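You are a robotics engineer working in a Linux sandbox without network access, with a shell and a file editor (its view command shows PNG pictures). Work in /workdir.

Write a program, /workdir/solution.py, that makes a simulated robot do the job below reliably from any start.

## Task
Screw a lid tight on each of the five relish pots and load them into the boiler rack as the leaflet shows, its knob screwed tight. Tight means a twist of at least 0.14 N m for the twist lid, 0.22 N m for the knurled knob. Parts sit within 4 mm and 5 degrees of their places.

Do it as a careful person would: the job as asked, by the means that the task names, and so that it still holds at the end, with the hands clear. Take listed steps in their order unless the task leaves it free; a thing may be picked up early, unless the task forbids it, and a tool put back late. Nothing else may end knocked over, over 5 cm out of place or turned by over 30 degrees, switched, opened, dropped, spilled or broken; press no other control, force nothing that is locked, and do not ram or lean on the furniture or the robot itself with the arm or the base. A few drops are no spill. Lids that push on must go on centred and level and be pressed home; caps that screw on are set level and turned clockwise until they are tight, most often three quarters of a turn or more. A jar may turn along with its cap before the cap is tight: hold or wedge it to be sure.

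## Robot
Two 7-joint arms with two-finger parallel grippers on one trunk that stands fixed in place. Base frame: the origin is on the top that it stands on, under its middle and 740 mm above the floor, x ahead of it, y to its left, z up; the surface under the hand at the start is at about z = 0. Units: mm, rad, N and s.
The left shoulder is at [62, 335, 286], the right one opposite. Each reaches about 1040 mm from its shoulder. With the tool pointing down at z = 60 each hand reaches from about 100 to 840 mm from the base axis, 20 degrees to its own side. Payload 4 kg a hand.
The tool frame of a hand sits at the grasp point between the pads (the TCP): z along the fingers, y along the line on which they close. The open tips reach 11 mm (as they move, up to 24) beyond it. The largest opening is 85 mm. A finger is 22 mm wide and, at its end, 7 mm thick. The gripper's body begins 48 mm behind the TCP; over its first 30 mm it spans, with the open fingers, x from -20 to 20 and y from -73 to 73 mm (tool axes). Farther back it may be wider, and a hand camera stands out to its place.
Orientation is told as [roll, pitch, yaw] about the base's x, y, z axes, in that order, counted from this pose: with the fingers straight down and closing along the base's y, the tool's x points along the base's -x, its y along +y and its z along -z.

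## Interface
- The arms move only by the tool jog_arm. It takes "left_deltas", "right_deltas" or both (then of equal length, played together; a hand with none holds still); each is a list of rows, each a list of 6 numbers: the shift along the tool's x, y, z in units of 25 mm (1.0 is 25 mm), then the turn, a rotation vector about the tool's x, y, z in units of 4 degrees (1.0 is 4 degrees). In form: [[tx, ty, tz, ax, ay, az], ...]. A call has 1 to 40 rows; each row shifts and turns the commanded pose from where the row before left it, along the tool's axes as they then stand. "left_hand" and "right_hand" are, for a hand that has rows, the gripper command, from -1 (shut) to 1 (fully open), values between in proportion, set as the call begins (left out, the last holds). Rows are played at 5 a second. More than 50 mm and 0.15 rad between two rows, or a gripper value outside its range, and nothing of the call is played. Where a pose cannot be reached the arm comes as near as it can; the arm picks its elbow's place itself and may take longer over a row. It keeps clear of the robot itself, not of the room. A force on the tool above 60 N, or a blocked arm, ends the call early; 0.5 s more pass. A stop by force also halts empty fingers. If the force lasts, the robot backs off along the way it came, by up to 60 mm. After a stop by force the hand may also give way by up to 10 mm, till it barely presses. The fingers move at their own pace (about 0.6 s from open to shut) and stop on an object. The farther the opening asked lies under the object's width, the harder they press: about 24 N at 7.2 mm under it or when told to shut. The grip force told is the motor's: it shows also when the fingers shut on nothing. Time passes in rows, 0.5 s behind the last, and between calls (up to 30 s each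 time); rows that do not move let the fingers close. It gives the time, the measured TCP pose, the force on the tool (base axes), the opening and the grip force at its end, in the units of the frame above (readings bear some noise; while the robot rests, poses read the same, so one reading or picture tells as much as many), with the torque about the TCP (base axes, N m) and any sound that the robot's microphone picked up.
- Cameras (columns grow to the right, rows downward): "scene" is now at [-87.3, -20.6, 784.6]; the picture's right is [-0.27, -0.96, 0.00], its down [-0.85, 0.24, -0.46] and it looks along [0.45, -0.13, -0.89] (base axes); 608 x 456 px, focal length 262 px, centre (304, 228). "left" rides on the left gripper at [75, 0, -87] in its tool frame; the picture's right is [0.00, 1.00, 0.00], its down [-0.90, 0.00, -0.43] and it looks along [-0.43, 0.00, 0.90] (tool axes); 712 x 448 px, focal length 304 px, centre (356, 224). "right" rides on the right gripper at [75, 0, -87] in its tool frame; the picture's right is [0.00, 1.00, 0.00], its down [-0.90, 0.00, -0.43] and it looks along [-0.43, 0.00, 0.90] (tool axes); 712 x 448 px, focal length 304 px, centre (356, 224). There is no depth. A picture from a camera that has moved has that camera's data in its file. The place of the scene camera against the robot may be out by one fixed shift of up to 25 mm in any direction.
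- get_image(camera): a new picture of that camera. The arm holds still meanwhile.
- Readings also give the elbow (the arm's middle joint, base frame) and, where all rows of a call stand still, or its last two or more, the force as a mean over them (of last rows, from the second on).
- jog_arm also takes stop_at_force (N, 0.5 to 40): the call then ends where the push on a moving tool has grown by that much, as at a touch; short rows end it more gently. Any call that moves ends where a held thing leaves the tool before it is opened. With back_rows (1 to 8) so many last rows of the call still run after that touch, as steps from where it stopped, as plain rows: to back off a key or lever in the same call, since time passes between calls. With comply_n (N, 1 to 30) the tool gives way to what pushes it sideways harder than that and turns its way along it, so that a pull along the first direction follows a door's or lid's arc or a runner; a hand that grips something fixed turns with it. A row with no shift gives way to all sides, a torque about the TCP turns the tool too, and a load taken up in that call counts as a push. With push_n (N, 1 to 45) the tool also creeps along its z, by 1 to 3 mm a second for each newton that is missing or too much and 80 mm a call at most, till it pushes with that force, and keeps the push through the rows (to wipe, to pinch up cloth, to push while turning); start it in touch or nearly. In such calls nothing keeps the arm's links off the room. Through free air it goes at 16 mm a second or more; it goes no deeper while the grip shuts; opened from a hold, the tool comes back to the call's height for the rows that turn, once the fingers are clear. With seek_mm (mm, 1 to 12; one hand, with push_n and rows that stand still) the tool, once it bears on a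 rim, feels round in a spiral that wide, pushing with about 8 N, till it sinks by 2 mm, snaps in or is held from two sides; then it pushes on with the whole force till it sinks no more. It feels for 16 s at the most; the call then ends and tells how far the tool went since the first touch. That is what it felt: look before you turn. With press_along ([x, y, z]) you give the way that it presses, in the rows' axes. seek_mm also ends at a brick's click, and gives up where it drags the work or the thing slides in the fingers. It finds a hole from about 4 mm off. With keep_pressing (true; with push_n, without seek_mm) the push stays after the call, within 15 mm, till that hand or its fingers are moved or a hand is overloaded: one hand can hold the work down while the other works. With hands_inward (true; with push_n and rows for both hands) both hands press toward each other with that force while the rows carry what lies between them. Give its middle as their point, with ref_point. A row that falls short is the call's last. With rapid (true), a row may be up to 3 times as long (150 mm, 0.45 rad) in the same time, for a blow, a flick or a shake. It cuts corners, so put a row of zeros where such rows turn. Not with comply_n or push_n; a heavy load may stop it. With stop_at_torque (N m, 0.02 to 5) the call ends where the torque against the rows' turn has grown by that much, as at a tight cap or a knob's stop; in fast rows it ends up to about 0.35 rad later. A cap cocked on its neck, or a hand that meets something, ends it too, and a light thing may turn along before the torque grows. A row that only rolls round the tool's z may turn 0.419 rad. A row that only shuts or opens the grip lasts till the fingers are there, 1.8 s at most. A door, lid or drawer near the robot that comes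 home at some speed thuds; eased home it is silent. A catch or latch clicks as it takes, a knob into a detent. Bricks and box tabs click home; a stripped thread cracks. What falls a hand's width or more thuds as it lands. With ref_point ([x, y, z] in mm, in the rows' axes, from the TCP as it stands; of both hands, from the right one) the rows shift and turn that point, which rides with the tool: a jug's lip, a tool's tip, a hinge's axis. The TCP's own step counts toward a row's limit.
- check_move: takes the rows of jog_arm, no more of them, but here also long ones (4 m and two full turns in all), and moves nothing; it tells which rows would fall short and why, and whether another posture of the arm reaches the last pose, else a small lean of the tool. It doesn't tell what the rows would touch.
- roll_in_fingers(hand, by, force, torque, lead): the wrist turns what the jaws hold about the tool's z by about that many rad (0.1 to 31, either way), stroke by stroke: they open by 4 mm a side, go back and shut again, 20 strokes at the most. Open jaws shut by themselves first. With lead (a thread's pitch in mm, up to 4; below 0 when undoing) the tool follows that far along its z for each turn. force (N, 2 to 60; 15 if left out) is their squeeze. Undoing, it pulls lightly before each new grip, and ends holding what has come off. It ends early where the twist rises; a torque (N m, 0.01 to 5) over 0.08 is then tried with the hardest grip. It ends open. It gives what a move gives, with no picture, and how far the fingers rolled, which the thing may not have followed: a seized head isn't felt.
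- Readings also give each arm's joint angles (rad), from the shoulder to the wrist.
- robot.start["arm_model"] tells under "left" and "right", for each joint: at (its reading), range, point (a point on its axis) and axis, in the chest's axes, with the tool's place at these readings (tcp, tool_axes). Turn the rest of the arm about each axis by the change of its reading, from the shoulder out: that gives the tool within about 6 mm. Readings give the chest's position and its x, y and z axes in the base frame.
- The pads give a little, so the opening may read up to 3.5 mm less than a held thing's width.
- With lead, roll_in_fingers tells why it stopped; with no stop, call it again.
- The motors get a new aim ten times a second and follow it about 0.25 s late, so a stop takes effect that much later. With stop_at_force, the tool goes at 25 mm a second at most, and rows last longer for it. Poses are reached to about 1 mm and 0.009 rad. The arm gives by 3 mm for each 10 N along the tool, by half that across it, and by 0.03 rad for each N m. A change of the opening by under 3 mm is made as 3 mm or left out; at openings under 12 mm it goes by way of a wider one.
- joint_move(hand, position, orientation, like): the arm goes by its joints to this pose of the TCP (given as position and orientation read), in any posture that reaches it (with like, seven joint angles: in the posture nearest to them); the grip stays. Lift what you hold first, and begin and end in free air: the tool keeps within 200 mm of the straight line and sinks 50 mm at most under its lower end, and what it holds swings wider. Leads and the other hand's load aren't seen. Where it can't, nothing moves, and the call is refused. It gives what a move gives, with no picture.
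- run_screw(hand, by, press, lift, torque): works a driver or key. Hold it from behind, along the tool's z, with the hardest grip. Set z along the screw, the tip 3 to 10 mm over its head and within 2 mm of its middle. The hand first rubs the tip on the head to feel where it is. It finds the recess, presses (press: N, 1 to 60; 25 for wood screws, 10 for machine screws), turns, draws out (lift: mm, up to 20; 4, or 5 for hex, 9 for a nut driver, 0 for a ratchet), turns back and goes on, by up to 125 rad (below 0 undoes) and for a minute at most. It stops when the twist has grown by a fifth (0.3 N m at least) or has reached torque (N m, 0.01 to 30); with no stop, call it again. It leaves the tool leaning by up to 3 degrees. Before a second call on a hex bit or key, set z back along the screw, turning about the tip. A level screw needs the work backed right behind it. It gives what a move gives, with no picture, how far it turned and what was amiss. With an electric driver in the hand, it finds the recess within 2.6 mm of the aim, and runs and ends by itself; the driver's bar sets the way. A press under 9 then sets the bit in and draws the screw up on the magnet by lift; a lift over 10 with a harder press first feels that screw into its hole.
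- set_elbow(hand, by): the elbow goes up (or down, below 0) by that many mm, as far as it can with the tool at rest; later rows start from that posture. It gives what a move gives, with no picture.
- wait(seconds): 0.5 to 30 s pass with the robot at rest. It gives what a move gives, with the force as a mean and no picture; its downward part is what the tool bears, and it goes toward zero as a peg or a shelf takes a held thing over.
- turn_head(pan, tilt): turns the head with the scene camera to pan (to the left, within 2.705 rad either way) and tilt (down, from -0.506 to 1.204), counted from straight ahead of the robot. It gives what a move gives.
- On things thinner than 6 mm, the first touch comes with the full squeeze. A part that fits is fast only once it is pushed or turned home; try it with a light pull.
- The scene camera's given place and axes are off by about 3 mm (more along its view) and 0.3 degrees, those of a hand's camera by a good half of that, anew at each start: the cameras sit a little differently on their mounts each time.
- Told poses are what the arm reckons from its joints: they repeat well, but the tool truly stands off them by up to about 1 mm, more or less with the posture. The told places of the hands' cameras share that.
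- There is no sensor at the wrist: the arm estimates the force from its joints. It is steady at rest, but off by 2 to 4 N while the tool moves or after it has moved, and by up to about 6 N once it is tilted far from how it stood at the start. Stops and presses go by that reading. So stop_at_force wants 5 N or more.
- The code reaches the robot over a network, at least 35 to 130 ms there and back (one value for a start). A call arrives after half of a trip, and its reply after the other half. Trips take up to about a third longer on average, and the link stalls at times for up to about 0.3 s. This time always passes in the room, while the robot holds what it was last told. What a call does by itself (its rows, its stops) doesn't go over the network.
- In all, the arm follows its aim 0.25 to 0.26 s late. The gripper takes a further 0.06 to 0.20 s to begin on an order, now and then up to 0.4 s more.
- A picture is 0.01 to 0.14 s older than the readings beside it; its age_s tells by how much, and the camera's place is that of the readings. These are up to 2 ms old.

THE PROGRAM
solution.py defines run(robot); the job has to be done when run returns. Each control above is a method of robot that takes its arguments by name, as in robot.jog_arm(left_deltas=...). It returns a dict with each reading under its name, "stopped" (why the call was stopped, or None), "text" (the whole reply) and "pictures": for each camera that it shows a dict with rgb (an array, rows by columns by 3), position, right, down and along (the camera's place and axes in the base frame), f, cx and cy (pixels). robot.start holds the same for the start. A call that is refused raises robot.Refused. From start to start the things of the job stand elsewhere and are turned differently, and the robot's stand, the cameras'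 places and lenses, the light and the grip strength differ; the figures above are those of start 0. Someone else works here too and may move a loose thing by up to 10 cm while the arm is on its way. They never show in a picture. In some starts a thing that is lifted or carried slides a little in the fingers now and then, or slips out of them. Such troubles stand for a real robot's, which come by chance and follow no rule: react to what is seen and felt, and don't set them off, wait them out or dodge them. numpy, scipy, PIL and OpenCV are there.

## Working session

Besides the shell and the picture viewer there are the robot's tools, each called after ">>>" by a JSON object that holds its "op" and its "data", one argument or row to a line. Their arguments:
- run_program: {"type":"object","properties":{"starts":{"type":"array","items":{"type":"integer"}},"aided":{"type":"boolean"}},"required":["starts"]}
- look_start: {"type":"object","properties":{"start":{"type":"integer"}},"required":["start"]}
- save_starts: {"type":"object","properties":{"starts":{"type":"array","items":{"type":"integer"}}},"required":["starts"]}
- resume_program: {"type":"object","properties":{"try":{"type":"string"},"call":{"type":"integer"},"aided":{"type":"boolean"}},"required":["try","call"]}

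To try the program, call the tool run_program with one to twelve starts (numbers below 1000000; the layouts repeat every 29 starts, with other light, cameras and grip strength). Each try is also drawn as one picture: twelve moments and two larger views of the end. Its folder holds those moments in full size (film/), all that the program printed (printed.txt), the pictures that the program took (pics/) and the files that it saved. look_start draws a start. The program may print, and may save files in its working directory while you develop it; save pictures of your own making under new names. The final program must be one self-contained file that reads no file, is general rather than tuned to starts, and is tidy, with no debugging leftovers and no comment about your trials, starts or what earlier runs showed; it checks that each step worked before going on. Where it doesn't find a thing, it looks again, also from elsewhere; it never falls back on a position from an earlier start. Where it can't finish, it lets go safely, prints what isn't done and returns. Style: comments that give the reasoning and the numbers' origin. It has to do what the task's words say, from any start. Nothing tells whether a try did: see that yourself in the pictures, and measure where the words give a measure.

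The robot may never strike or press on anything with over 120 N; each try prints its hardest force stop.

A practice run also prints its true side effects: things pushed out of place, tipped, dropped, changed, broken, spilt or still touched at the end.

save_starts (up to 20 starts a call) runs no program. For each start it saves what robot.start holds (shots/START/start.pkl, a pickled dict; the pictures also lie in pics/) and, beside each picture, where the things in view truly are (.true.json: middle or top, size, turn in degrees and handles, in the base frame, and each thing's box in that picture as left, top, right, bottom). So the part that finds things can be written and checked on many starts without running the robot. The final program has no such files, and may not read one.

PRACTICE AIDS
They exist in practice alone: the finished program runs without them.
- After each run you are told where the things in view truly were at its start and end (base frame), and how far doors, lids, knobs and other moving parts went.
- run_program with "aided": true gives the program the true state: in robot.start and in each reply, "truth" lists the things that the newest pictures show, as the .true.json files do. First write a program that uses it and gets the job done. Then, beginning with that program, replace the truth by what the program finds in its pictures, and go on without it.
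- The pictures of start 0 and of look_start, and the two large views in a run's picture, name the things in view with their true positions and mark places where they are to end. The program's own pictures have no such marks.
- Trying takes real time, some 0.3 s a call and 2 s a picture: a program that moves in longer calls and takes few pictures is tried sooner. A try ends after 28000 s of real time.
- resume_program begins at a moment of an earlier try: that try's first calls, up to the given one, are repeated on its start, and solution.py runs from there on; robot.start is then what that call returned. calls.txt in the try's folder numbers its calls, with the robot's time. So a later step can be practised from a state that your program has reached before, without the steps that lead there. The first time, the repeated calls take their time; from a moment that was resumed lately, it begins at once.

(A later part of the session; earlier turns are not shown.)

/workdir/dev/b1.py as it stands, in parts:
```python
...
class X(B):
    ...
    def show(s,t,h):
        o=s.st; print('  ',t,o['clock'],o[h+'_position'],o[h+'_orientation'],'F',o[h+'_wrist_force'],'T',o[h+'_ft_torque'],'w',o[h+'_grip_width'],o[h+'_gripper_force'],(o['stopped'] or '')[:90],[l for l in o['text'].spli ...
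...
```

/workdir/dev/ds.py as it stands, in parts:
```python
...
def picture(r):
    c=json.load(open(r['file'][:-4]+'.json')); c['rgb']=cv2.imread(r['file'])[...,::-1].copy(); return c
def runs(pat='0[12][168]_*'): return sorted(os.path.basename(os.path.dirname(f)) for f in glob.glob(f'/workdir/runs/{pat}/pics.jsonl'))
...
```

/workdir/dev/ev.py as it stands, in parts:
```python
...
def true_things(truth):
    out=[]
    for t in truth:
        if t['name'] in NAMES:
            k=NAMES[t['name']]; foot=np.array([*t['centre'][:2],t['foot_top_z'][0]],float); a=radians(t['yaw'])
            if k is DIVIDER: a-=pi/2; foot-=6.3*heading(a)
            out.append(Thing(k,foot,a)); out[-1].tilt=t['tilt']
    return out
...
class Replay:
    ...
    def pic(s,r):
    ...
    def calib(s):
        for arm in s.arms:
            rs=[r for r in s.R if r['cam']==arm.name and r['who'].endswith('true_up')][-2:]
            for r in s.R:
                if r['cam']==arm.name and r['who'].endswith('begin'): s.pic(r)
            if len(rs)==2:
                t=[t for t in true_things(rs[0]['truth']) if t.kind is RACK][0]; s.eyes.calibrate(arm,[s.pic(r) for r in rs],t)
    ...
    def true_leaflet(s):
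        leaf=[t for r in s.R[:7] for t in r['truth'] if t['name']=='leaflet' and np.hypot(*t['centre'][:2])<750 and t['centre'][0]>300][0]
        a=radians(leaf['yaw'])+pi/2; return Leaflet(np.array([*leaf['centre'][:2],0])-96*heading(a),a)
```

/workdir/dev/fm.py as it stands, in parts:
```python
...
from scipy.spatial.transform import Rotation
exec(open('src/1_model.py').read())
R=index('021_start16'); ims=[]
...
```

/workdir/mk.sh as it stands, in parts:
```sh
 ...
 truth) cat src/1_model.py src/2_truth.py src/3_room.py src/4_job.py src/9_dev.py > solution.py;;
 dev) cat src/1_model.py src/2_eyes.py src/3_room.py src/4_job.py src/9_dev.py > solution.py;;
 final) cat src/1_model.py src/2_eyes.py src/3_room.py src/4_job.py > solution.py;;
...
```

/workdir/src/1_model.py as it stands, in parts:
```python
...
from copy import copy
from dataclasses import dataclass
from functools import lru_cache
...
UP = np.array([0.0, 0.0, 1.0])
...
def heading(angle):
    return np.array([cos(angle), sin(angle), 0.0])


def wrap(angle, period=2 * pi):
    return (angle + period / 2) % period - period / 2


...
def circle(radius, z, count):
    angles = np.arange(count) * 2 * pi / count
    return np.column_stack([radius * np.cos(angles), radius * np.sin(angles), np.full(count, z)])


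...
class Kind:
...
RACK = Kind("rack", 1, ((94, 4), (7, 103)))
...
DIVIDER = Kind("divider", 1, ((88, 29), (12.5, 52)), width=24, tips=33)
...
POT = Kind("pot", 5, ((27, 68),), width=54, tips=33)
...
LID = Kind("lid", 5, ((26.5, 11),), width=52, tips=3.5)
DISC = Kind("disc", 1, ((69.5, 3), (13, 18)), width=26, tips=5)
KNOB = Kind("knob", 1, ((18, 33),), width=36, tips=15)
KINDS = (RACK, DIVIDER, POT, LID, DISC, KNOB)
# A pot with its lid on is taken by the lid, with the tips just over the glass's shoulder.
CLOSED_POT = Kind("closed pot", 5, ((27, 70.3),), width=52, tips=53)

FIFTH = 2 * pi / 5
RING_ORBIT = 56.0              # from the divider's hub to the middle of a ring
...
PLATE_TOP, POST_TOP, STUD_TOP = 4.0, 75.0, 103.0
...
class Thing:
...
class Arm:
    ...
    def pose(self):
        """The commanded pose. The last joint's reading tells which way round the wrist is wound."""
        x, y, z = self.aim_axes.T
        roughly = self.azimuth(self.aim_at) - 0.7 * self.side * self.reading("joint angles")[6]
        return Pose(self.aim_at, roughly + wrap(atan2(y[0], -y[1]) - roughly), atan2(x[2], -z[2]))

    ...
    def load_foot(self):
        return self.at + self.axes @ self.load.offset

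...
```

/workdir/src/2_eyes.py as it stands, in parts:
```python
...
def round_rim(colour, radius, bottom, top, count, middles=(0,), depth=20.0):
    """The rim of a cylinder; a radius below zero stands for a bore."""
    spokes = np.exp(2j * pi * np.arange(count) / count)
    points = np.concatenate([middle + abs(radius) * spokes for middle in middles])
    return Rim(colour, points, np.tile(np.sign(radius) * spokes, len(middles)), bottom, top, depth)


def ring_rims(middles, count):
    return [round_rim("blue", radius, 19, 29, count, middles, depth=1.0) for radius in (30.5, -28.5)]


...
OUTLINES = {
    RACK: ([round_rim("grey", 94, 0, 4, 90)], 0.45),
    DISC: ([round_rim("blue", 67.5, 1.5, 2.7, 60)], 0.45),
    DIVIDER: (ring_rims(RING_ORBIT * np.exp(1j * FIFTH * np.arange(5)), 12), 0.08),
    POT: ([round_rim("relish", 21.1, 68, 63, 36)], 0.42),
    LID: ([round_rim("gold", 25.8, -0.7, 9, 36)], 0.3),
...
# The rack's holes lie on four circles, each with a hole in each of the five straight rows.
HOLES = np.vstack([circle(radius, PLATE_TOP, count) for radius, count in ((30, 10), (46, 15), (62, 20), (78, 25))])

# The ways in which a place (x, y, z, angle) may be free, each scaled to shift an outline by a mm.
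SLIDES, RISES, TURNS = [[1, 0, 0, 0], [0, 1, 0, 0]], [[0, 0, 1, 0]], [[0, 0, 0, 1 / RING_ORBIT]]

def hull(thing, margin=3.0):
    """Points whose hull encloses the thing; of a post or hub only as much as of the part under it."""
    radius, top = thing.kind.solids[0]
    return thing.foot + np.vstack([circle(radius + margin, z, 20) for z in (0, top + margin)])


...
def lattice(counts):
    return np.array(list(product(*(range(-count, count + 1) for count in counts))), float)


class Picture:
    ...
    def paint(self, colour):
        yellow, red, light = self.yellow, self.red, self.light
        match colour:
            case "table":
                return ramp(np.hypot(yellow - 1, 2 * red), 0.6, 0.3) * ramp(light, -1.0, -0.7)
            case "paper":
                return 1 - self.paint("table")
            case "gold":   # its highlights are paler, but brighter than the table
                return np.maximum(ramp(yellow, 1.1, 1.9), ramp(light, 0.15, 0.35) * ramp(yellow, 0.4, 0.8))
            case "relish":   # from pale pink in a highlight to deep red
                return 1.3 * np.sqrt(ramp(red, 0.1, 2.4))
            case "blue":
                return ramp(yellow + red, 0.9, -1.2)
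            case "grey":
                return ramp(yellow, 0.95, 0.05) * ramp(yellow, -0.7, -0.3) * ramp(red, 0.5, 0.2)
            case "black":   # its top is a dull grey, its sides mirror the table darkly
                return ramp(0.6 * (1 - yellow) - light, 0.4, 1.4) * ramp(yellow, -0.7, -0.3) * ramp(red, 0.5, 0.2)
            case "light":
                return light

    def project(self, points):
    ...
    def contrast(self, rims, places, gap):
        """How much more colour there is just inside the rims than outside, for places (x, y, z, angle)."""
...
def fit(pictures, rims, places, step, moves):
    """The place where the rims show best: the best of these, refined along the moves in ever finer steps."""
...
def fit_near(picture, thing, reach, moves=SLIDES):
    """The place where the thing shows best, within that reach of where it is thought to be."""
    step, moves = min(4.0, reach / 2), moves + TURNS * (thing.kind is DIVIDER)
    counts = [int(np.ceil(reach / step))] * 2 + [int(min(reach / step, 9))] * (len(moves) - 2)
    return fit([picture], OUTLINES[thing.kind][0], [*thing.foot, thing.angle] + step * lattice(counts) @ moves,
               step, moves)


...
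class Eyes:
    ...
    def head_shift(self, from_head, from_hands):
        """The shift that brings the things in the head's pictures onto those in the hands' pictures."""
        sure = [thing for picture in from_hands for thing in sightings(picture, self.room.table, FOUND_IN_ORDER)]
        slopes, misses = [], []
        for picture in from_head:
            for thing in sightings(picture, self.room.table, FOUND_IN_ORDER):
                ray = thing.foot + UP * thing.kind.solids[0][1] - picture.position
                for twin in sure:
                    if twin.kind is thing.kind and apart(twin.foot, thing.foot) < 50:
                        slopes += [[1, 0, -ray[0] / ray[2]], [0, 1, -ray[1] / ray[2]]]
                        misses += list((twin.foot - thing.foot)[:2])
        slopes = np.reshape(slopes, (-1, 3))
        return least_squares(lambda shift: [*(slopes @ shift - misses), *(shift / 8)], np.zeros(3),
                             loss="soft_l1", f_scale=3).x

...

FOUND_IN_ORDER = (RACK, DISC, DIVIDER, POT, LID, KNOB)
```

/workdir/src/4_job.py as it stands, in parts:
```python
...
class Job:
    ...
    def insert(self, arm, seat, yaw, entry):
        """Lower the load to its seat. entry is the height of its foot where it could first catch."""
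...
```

View /workdir/v/a.png

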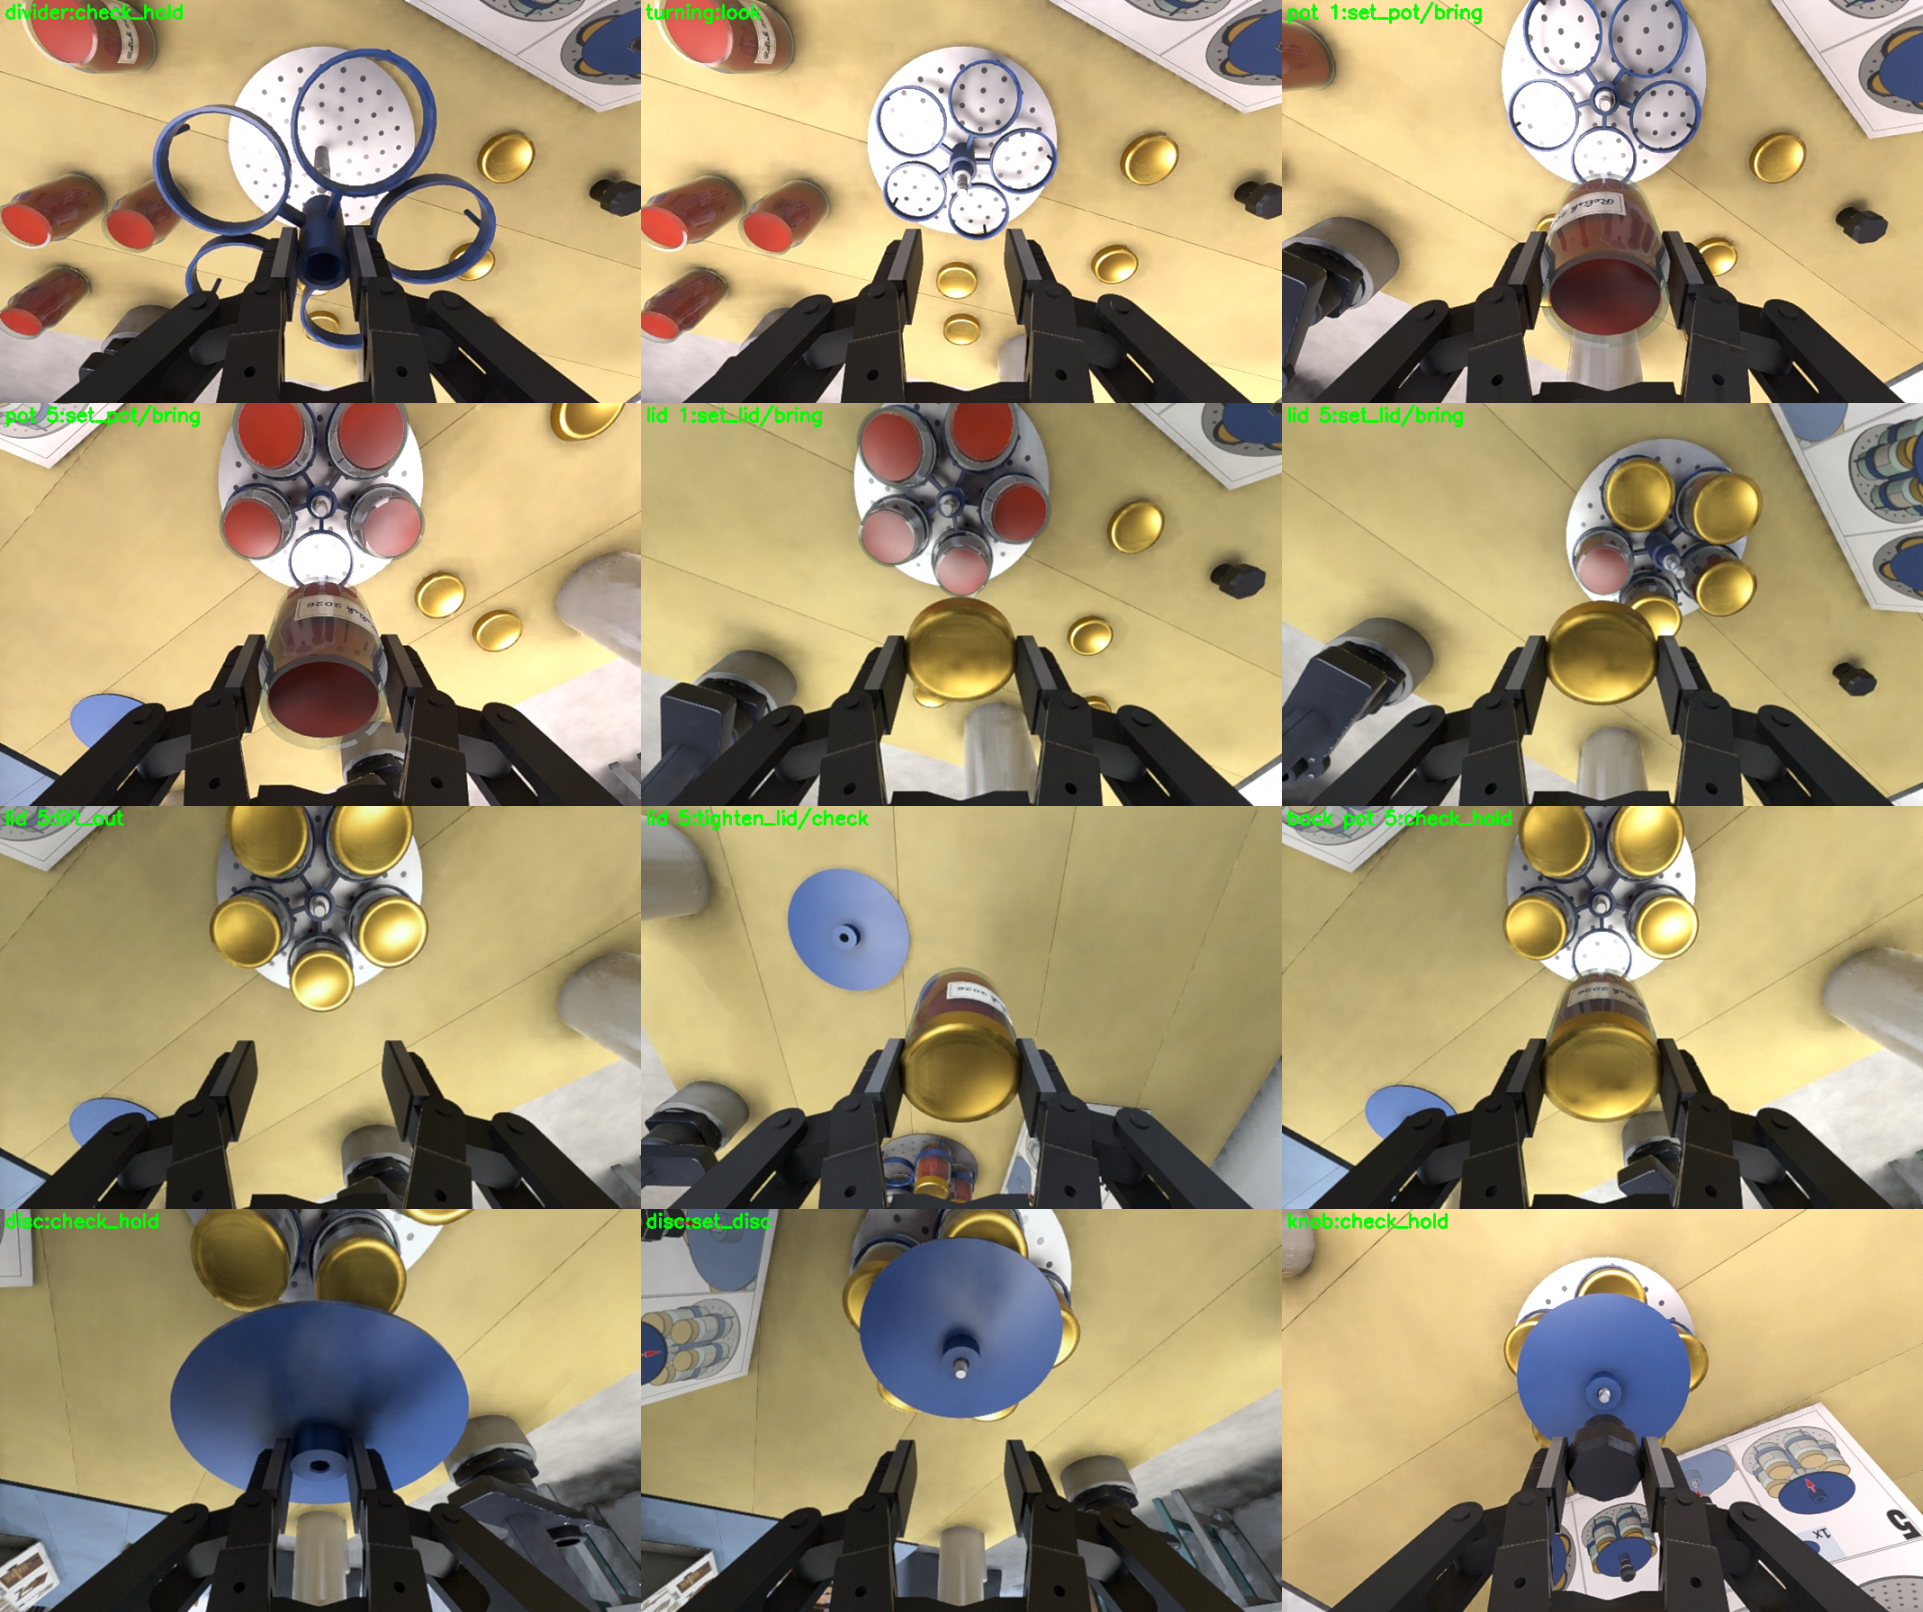

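```bash
cd /workdir && python - <<'E'
s=open('src/1_model.py').read()
s=s.replace("from dataclasses import dataclass","from dataclasses import dataclass, replace")
s=s.replace("KINDS = (RACK, DIVIDER, POT, LID, DISC, KNOB)\n","KINDS = (RACK, DISC, DIVIDER, POT, LID, KNOB)   # in the order in which they are told apart\n")
s=s.replace('''tips=53)
''','''tips=53)
RING = Kind("ring", 5, ((30.5, 29),))
''')
open('src/1_model.py','w').write(s)
s=open('src/2_eyes.py').read()
s=s.replace("\n\nFOUND_IN_ORDER = (RACK, DISC, DIVIDER, POT, LID, KNOB)","").replace("FOUND_IN_ORDER","KINDS")
s=s.replace('''    POT: ([round''','''    RING: (ring_rims([0], 36), 0.08),
    POT: ([round''')
s=s.replace('''HOLES = np.vstack([circle(radius, PLATE_TOP, count) for radius, count in ((30, 10), (46, 15), (62, 20), (78, 25))])
''','''HOLES = round_rim("dark", 2.5, PLATE_TOP, PLATE_TOP, 4, [
    radius * np.exp(2j * pi * n / count) for radius, count in ((30, 10), (46, 15), (62, 20), (78, 25)) for n in range(count)])
''')
s=s.replace('''            case "light":
                return light
''','''            case "dark":   # the divider's blue rings are left out
                return np.where(self.paint("blue") > 0.6, np.nan, -light)
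''')
s=s.replace('''def hull(thing''','''def joint_rims(things):
    """The rims of all these things as one outline, about the first one's foot."""
    return [replace(rim, points=complex(*(thing.foot - things[0].foot)[:2]) + rim.points * np.exp(1j * thing.angle),
                    normals=rim.normals * np.exp(1j * thing.angle),
                    bottom=rim.bottom + thing.foot[2], top=rim.top + thing.foot[2])
            for thing in things for rim in OUTLINES[thing.kind][0]]


def hull(thing''')
s=s.rstrip('\n')+'''

    def measure_rack(self, picture, rack):
        """Fit the rack and what is in it as one piece, which may have been moved; False if it does not show."""
        stack = [rack, *self.room.loaded]
        rims, moves = joint_rims(stack), SLIDES + TURNS * (len(stack) > 1)
        near = [*rack.foot, 0] + 3 * lattice([2] * len(moves)) @ moves
        far = [[*fit_near(picture, rack, 130)[:3], angle] for angle in np.radians(range(0, 360, 3))]
        places = np.array([fit([picture], rims, np.array(first), 3, moves) for first in (near, far)])
        scores = picture.scores(rims, places, 1.5)
        *foot, turn = places[int(scores[1] > 1.3 * scores[0])]
        self.dbg = scores, places
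        if scores.max() < 0.1:
            return False
        axis, turn = rack.foot, Rotation.from_rotvec(turn * UP * (len(stack) > 1))
        for thing in stack:
            thing.foot, thing.angle = foot + turn.apply(thing.foot - axis), thing.angle + turn.as_rotvec()[2]
        return True

    @staticmethod
    def measure_holes(picture, rack):
        places = np.array([(*rack.foot, angle) for angle in np.radians(range(72))])
        rack.angle = fit([picture], [HOLES], places, 1, TURNS)[3]

    @staticmethod
    def measure_load(picture, arm):
        """Allow for what the load has slid in the fingers; False if it does not show upright between them."""
        load, yaw = arm.load, arm.pose.yaw
        thing = Thing(load.thing.kind, arm.load_foot(), yaw + load.angle)
        place = fit_near(picture, thing, 10, [[*heading(yaw), 0]] + RISES)
        return place
'''
s=s.replace('''    counts = [int(np.ceil(reach / step))] * 2 + [int(min(reach / step, 9))] * (len(moves) - 2)
''','''    counts = [int(np.ceil(reach / step))] * len(moves)
''')
open('src/2_eyes.py','w').write(s)
E
cat > dev/hold.py <<'E'
import sys; sys.path.insert(0,'dev')
from ev import *
import pickle
warnings.simplefilter('ignore'); np.set_printoptions(precision=2,suppress=True,linewidth=150)
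out=[]
for run in runs('0[12][18]_*')[int(sys.argv[1])::2]:
    X=Replay(run); X.calib(); X.room.leaflet=X.true_leaflet()
    for r in X.R:
        if not r['load']: continue
        p=X.pic(r); arm=X.arm; k=arm.load.thing.kind
        tt=[t for t in true_things(r['truth']) if t.kind is (POT if k is CLOSED_POT else k) and np.linalg.norm(t.foot-arm.load_foot())<25]
        if not tt: continue
        t=tt[0]; yaw=arm.pose.yaw
        pl=X.eyes.measure_load(p,arm); c=p.contrast(OUTLINES[k][0],pl[None],1.5)
        F=np.array([heading(yaw),UP])
        out.append(dict(run=run,n=r['n'],kind=k.name,lean=arm.load.lean,e=F@(pl[:3]-t.foot),m=F@(pl[:3]-arm.load_foot()),da=np.degrees(wrap(pl[3]-t.angle,FIFTH)),q=np.nanmean(c),vis=np.isfinite(c).mean(),tilt=t.tilt,file=r['file']))
pickle.dump(out,open(f'/tmp/hold{sys.argv[1]}.pkl','wb'))
E
cat > dev/hold2.py <<'E'
import pickle,numpy as np
np.set_printoptions(precision=2,suppress=True,linewidth=150)
O=sum((pickle.load(open(f'/tmp/hold{i}.pkl','rb')) for i in(0,1)),[])
for k in ['divider','pot','lid','closed pot','disc','knob']:
    K=[o for o in O if o['kind']==k]; e=np.array([o['e'] for o in K]); m=np.array([o['m'] for o in K])
    print(k,len(K),'err',np.median(e,0),e.std(0),'vs model',np.median(m,0),m.std(0),'q',np.percentile([o['q'] for o in K],[0,10,50]),'vis',np.percentile([o['vis'] for o in K],[0,50]))
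    if k=='divider': print('   da',np.array([o['da'] for o in K]))
    for o in K:
        if np.abs(o['e']-np.median(e,0)).max()>3: print('     ',o['run'],o['n'],'e',o['e'],'m',o['m'],'q %.2f lean %.2f tilt %d'%(o['q'],o['lean'],o['tilt']))
E
(timeout 560 python dev/hold.py 0 & timeout 560 python dev/hold.py 1; wait); python dev/hold2.py
```

```text
divider 12 err [-0.07 -1.66] [0.98 0.71] vs model [-0.31 -1.88] [0.9  2.03] q [0.44 0.46 0.54] vis [0.38 0.61]
   da [-1.17  1.03  0.09  0.39  0.7  -0.23  0.07 -0.33 -0.57  0.41 -0.05  0.2 ]
pot 60 err [-3.42 -2.99] [2.86 2.42] vs model [-3.56 -3.25] [2.95 2.39] q [0.4  0.47 0.71] vis [0.39 0.75]
      018_start10 118 e [ 0.08 -3.18] m [-0.88 -3.38] q 0.76 lean 0.42 tilt 0
      018_start10 141 e [0.66 0.25] m [ 0.25 -3.25] q 0.58 lean 0.00 tilt 0
      018_start15 84 e [-4.87 -6.35] m [-4.88 -6.25] q 0.46 lean 0.00 tilt 0
      018_start15 121 e [-7.73 -6.49] m [-7.75 -6.5 ] q 0.49 lean 0.00 tilt 0
      018_start15 139 e [-9.58 -4.22] m [-8.5  -4.12] q 0.42 lean -0.35 tilt 0
      021_start0 117 e [-0.16 -2.4 ] m [ 1.13 -2.5 ] q 0.91 lean 0.00 tilt 0
      021_start2 117 e [-2.24  0.74] m [-0.38  0.25] q 0.66 lean 0.21 tilt 0
      021_start2 169 e [-5.82 -9.05] m [-6.13 -9.25] q 0.68 lean 0.00 tilt 0
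      021_start5 87 e [-6.98 -5.42] m [-8.25 -6.12] q 0.73 lean 0.00 tilt 1
      021_start5 126 e [-5.74 -6.55] m [-5.75 -6.25] q 0.40 lean 0.00 tilt 0
      021_start5 146 e [-0.79  0.1 ] m [-0.62 -0.5 ] q 0.70 lean 0.00 tilt 1
      018_start11 123 e [-9.67 -8.82] m [-10.   -10.12] q 0.50 lean 0.00 tilt 0
      018_start27 111 e [ 0.19 -0.88] m [ 0.75 -0.88] q 0.95 lean -0.17 tilt 0
      018_start27 129 e [1.37 0.1 ] m [2. 0.] q 0.70 lean 0.00 tilt 0
      021_start16 130 e [-9.44 -5.85] m [-9.62 -6.25] q 0.84 lean -0.17 tilt 0
      021_start16 147 e [-9.08 -8.65] m [-8.75 -8.75] q 0.53 lean 0.00 tilt 0
      021_start20 107 e [ 1.14 -0.51] m [ 0.37 -1.  ] q 0.65 lean 0.21 tilt 0
      021_start20 142 e [4.45 3.19] m [3.87 3.5 ] q 0.65 lean 0.21 tilt 0
      021_start27 76 e [-0.41 -1.5 ] m [-0.75 -1.5 ] q 0.48 lean 0.00 tilt 0
lid 60 err [-0.62 -1.11] [1.38 1.52] vs model [-0.63 -1.19] [1.61 1.54] q [0.59 0.69 0.86] vis [0.47 0.75]
      018_start15 186 e [1.81 3.58] m [2.   2.88] q 0.61 lean 0.00 tilt 1
      021_start0 286 e [-2.89 -4.45] m [-2.5  -4.75] q 0.60 lean 0.00 tilt 0
      018_start27 275 e [1.12 2.99] m [1.62 2.5 ] q 0.70 lean 0.00 tilt 0
closed pot 80 err [-0.76 -0.94] [1.92 1.8 ] vs model [-0.81 -0.88] [1.89 1.81] q [0.49 0.76 0.93] vis [0.42 0.67]
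      021_start0 333 e [-3.18 -4.02] m [-0.38 -5.12] q 0.57 lean 0.00 tilt 0
      021_start2 331 e [-4.79 -2.75] m [-3.87 -3.75] q 0.83 lean 0.00 tilt 1
      021_start2 441 e [-5.07 -5.25] m [-4.12 -5.75] q 0.49 lean 0.00 tilt 1
      021_start16 260 e [-8.07 -8.12] m [-7.62 -8.12] q 0.54 lean 0.00 tilt 0
      021_start16 314 e [-7.64 -8.45] m [-7.87 -8.25] q 0.53 lean 0.00 tilt 0
      021_start20 257 e [-4.13 -8.45] m [-4.12 -8.25] q 0.82 lean 0.00 tilt 0
disc 12 err [ 0.56 -0.33] [1.2  1.86] vs model [ 0.38 -0.5 ] [1.11 2.03] q [0.51 0.55 0.68] vis [0.5  0.63]
      021_start16 478 e [-1.52 -4.23] m [-1.25 -4.62] q 0.51 lean 0.00 tilt 0
knob 13 err [10.13 11.4 ] [2.29 2.72] vs model [10.37 11.25] [3.07 2.77] q [0.53 0.57 0.66] vis [0.28 0.5 ]
      021_start0 519 e [9.57 7.8 ] m [10.25  7.5 ] q 0.65 lean 0.00 tilt 0
      021_start23 487 e [14.65 16.6 ] m [16.63 16.5 ] q 0.70 lean 0.00 tilt 0
      021_start20 488 e [6.78 6.71] m [5.25 6.5 ] q 0.56 lean 0.00 tilt 1
      021_start20 678 e [6.82 7.8 ] m [6.5 7.5] q 0.53 lean 0.00 tilt 0
      021_start8 502 e [13.82 13.15] m [14.38 13.75] q 0.62 lean 0.00 tilt 0
```

```bash
cd /workdir && python - <<'E'
import glob,re,numpy as np
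for f in sorted(glob.glob('runs/0[12]*/log.txt')):
    L=[l for l in open(f) if l.startswith('>>> LOAD')]
    big=[]
    for l in L:
        m=re.match(r'>>> LOAD (.*?) \[(.*?)\] tilt (\S+) ang (\S+)',l); d=np.array(m[2].split(),float)
        if np.hypot(*d[:2])>2.6 or abs(d[2])>1.6 or float(m[3])>1.5: big.append((m[1],d.tolist(),m[3],m[4]))
    if L: print(f.split('/')[1],len(L),big)
E
grep -h -i "slip\|leaves\|left the" runs/0[12]*/log.txt | cut -c1-330 | head -20
```

```text
016_start27 3 []
018_start10 13 [('pot', [-0.4, -0.3, -3.5], '0', '-0.7'), ('knob', [2.9, -1.8, 0.1], '0', '-0.9')]
018_start11 13 []
018_start15 13 []
018_start27 13 [('divider', [0.3, -0.5, -7.6], '0', '-9.0'), ('lid', [0.4, 0.2, 4.4], '1', '2.9')]
020_start11 2 [('pot', [0.7, 0.1, -1.3], '3', '62.1')]
021_start0 23 [('pot', [2.8, 0.1, -1.1], '0', '-122.0')]
021_start16 23 []
021_start2 23 []
021_start20 24 []
021_start23 23 [('pot', [1.2, 1.5, -1.9], '0', '-3.9')]
021_start27 23 []
021_start5 23 []
021_start8 23 []
173 318.1 r  tighten_lid dz-22 a0  [517.8, -242.1, 107.5] F [-0.2, 2.5, 3.0] Tz -0.16 w 34.0 0.1 q [0.2, 0.6, -0.0, 1.7, 0.0, 0.8, 0.4] STOP stopped in row 3 (right hand): the held thing left the tool; the commanded pose is now the measured one  P(518,-243,4 y-17 t0) L(518,-243,63 y-7 t0)
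199 364.2 r  tighten_lid dz-22 a0  [555.9, -190.9, 104.9] F [0.5, 1.7, 1.8] Tz 0.02 w 35.3 0.0 q [0.3, 0.7, 0.1, 1.6, -0.1, 0.9, 0.1] STOP stopped in row 3 (right hand): the held thing left the tool; the commanded pose is now the measured one  P(557,-190,4 y-88 t0) L(557,-190,63 y45 t0)
225 410.0 r  tighten_lid dz-22 a0  [453.8, -156.7, 108.4] F [0.7, 2.9, 0.9] Tz -0.16 w 34.4 0.0 q [0.3, 0.5, -0.1, 1.8, 0.1, 0.8, 0.8] STOP stopped in row 3 (right hand): the held thing left the tool; the commanded pose is now the measured one  P(455,-155,4 y97 t0) L(455,-155,63 y-90 t0)
264 477.1 r  tighten_lid dz-22 a0  [451.2, -217.8, 108.1] F [0.0, 1.6, 3.5] Tz -0.12 w 34.9 0.9 q [0.3, 0.5, 0.0, 1.9, -0.0, 0.7, 0.7] STOP stopped in row 3 (right hand): the held thing left the tool; the commanded pose is now the measured one  P(453,-220,4 y79 t0) L(453,-220,63 y13 t0)
176 340.1 r  tighten_lid dz-22 a0  [248.0, -44.7, 101.5] F [1.2, 0.6, -0.2] Tz -0.08 w 34.0 0.1 q [0.9, 0.4, -0.1, 2.1, 0.1, 0.6, -0.4] STOP stopped in row 3 (right hand): the held thing left the tool; the commanded pose is now the measured one  P(247,-45,4 y117 t0) L(247,-45,63 y-49 t0)
208 399.5 l  tighten_lid dz-22 a0  [208.4, -100.7, 101.2] F [0.0, -1.5, 0.0] Tz -0.01 w 34.0 0.0 q [1.1, 0.6, -0.2, 1.8, 0.1, 0.8, -0.2] STOP stopped in row 3 (left hand): the held thing left the tool; the commanded pose is now the measured one  P(210,-100,4 y-121 t0) L(210,-100,63 y-23 t0)
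240 460.4 r  tighten_lid dz-22 a0  [249.8, -153.4, 110.1] F [-0.6, -0.3, -0.6] Tz 0.13 w 34.4 0.0 q [0.8, 0.3, 0.1, 2.4, -0.1, 0.5, 0.9] STOP stopped in row 3 (right hand): the held thing left the tool; the commanded pose is now the measured one  P(249,-153,4 y113 t0) L(249,-153,63 y-174 t0)
271 520.1 l  tighten_lid dz-22 a0  [312.5, -136.5, 103.8] F [-1.0, -1.1, -1.1] Tz -0.02 w 34.8 0.0 q [1.0, 0.7, -0.1, 1.5, 0.1, 0.9, -0.9] STOP stopped in row 3 (left hand): the held thing left the tool; the commanded pose is now the measured one  P(312,-134,4 y13 t0) L(312,-134,63 y-128 t0)
303 579.5 r  tighten_lid dz-22 a0  [313.8, -65.5, 97.5] F [0.7, -0.2, -0.1] Tz 0.05 w 33.7 0.0 q [1.1, 0.5, 0.3, 2.1, -0.3, 0.6, 0.2] STOP stopped in row 2 (right hand): the held thing left the tool; the commanded pose is now the measured one  P(311,-65,4 y-56 t0) L(311,-65,63 y5 t0)
174 309.5 l  tighten_lid dz-22 a0  [285.1, 131.4, 104.6] F [0.6, 0.8, -0.8] Tz -0.02 w 34.4 0.1 q [0.4, 0.4, -0.3, 2.3, 0.2, 0.6, -0.0] STOP stopped in row 3 (left hand): the held thing left the tool; the commanded pose is now the measured one  P(284,133,4 y152 t0) L(284,133,63 y-132 t0)
202 354.9 l  tighten_lid dz-22 a0  [245.8, 79.3, 104.8] F [1.8, 0.3, -0.6] Tz -0.11 w 32.4 0.0 q [0.5, 0.4, -0.5, 2.2, 0.4, 0.6, -0.0] STOP stopped in row 3 (left hand): the held thing left the tool; the commanded pose is now the measured one  P(244,81,4 y11 t0) L(244,81,63 y73 t0)
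227 399.9 l  tighten_lid dz-22 a0  [283.5, 25.0, 107.9] F [1.0, 0.9, -1.5] Tz -0.13 w 30.8 0.1 q [0.7, 0.5, -0.3, 2.0, 0.2, 0.7, -1.1] STOP stopped in row 3 (left hand): the held thing left the tool; the commanded pose is now the measured one  P(282,27,4 y166 t0) L(282,27,63 y-154 t0)
270 471.6 l  tighten_lid dz-22 a0  [346.0, 43.8, 100.9] F [-0.2, 1.1, 0.7] Tz -0.1 w 34.0 0.1 q [0.7, 0.5, -0.2, 2.0, 0.1, 0.7, -0.6] STOP stopped in row 3 (left hand): the held thing left the tool; the commanded pose is now the measured one  P(345,45,4 y-103 t0) L(345,45,63 y170 t0)
295 515.3 l  tighten_lid dz-22 a0  [349.7, 110.8, 101.5] F [1.8, 1.6, -0.9] Tz 0.03 w 34.4 0.4 q [0.4, 0.5, -0.3, 2.1, 0.2, 0.6, -0.3] STOP stopped in row 3 (left hand): the held thing left the tool; the commanded pose is now the measured one  P(349,112,4 y23 t0) L(349,112,63 y12 t0)
186 351.6 r  tighten_lid dz-22 a0  [267.2, 38.7, 101.1] F [1.0, -0.4, 0.1] Tz 0.23 w 34.1 0.0 q [0.9, 0.6, -0.2, 1.9, 0.2, 0.7, 0.9] STOP stopped in row 3 (right hand): the held thing left the tool; the commanded pose is now the measured one  P(266,38,4 y-130 t0) L(266,38,63 y-151 t0)
217 410.9 l  tighten_lid dz-22 a0  [218.8, -11.3, 104.7] F [0.0, 0.1, 1.2] Tz -0.2 w 34.3 0.0 q [0.8, 0.5, -0.4, 2.0, 0.3, 0.7, -0.1] STOP stopped in row 3 (left hand): the held thing left the tool; the commanded pose is now the measured one  P(219,-10,4 y-88 t0) L(219,-10,63 y135 t0)
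294 554.3 l  tighten_lid dz-22 a0  [317.1, -55.0, 102.9] F [0.0, 0.4, 0.1] Tz -0.06 w 34.8 0.1 q [0.8, 0.6, -0.2, 1.7, 0.2, 0.8, -0.7] STOP stopped in row 3 (left hand): the held thing left the tool; the commanded pose is now the measured one  P(316,-55,4 y-171 t0) L(316,-55,63 y-173 t0)
325 607.8 l  tighten_lid dz-22 a0  [324.0, 10.2, 103.3] F [-0.6, 0.0, 2.4] Tz -0.19 w 34.3 0.1 q [0.6, 0.6, -0.4, 1.9, 0.3, 0.7, -0.3] STOP stopped in row 3 (left hand): the held thing left the tool; the commanded pose is now the measured one  P(324,10,4 y98 t0) L(324,10,63 y88 t0)
520 911.7 r  _knob/fetch/search/travel/take_way dz70 a-10  [480.2, -254.0, 346.0] F [-0.9, 2.2, -1.9] Tz -0.24 w 36.4 40.6 q [0.7, 0.3, 0.6, 1.5, -0.0, 1.4, 0.0] STOP stopped in row 9 (right hand): the held thing left the tool; the commanded pose is now the measured one ['stops so far: 1, the hardest at 60 N'] 
>>> setting the knob: the right arm stopped in row 9 (right hand): the held thing left the tool; the commanded pose is now the measured one
```

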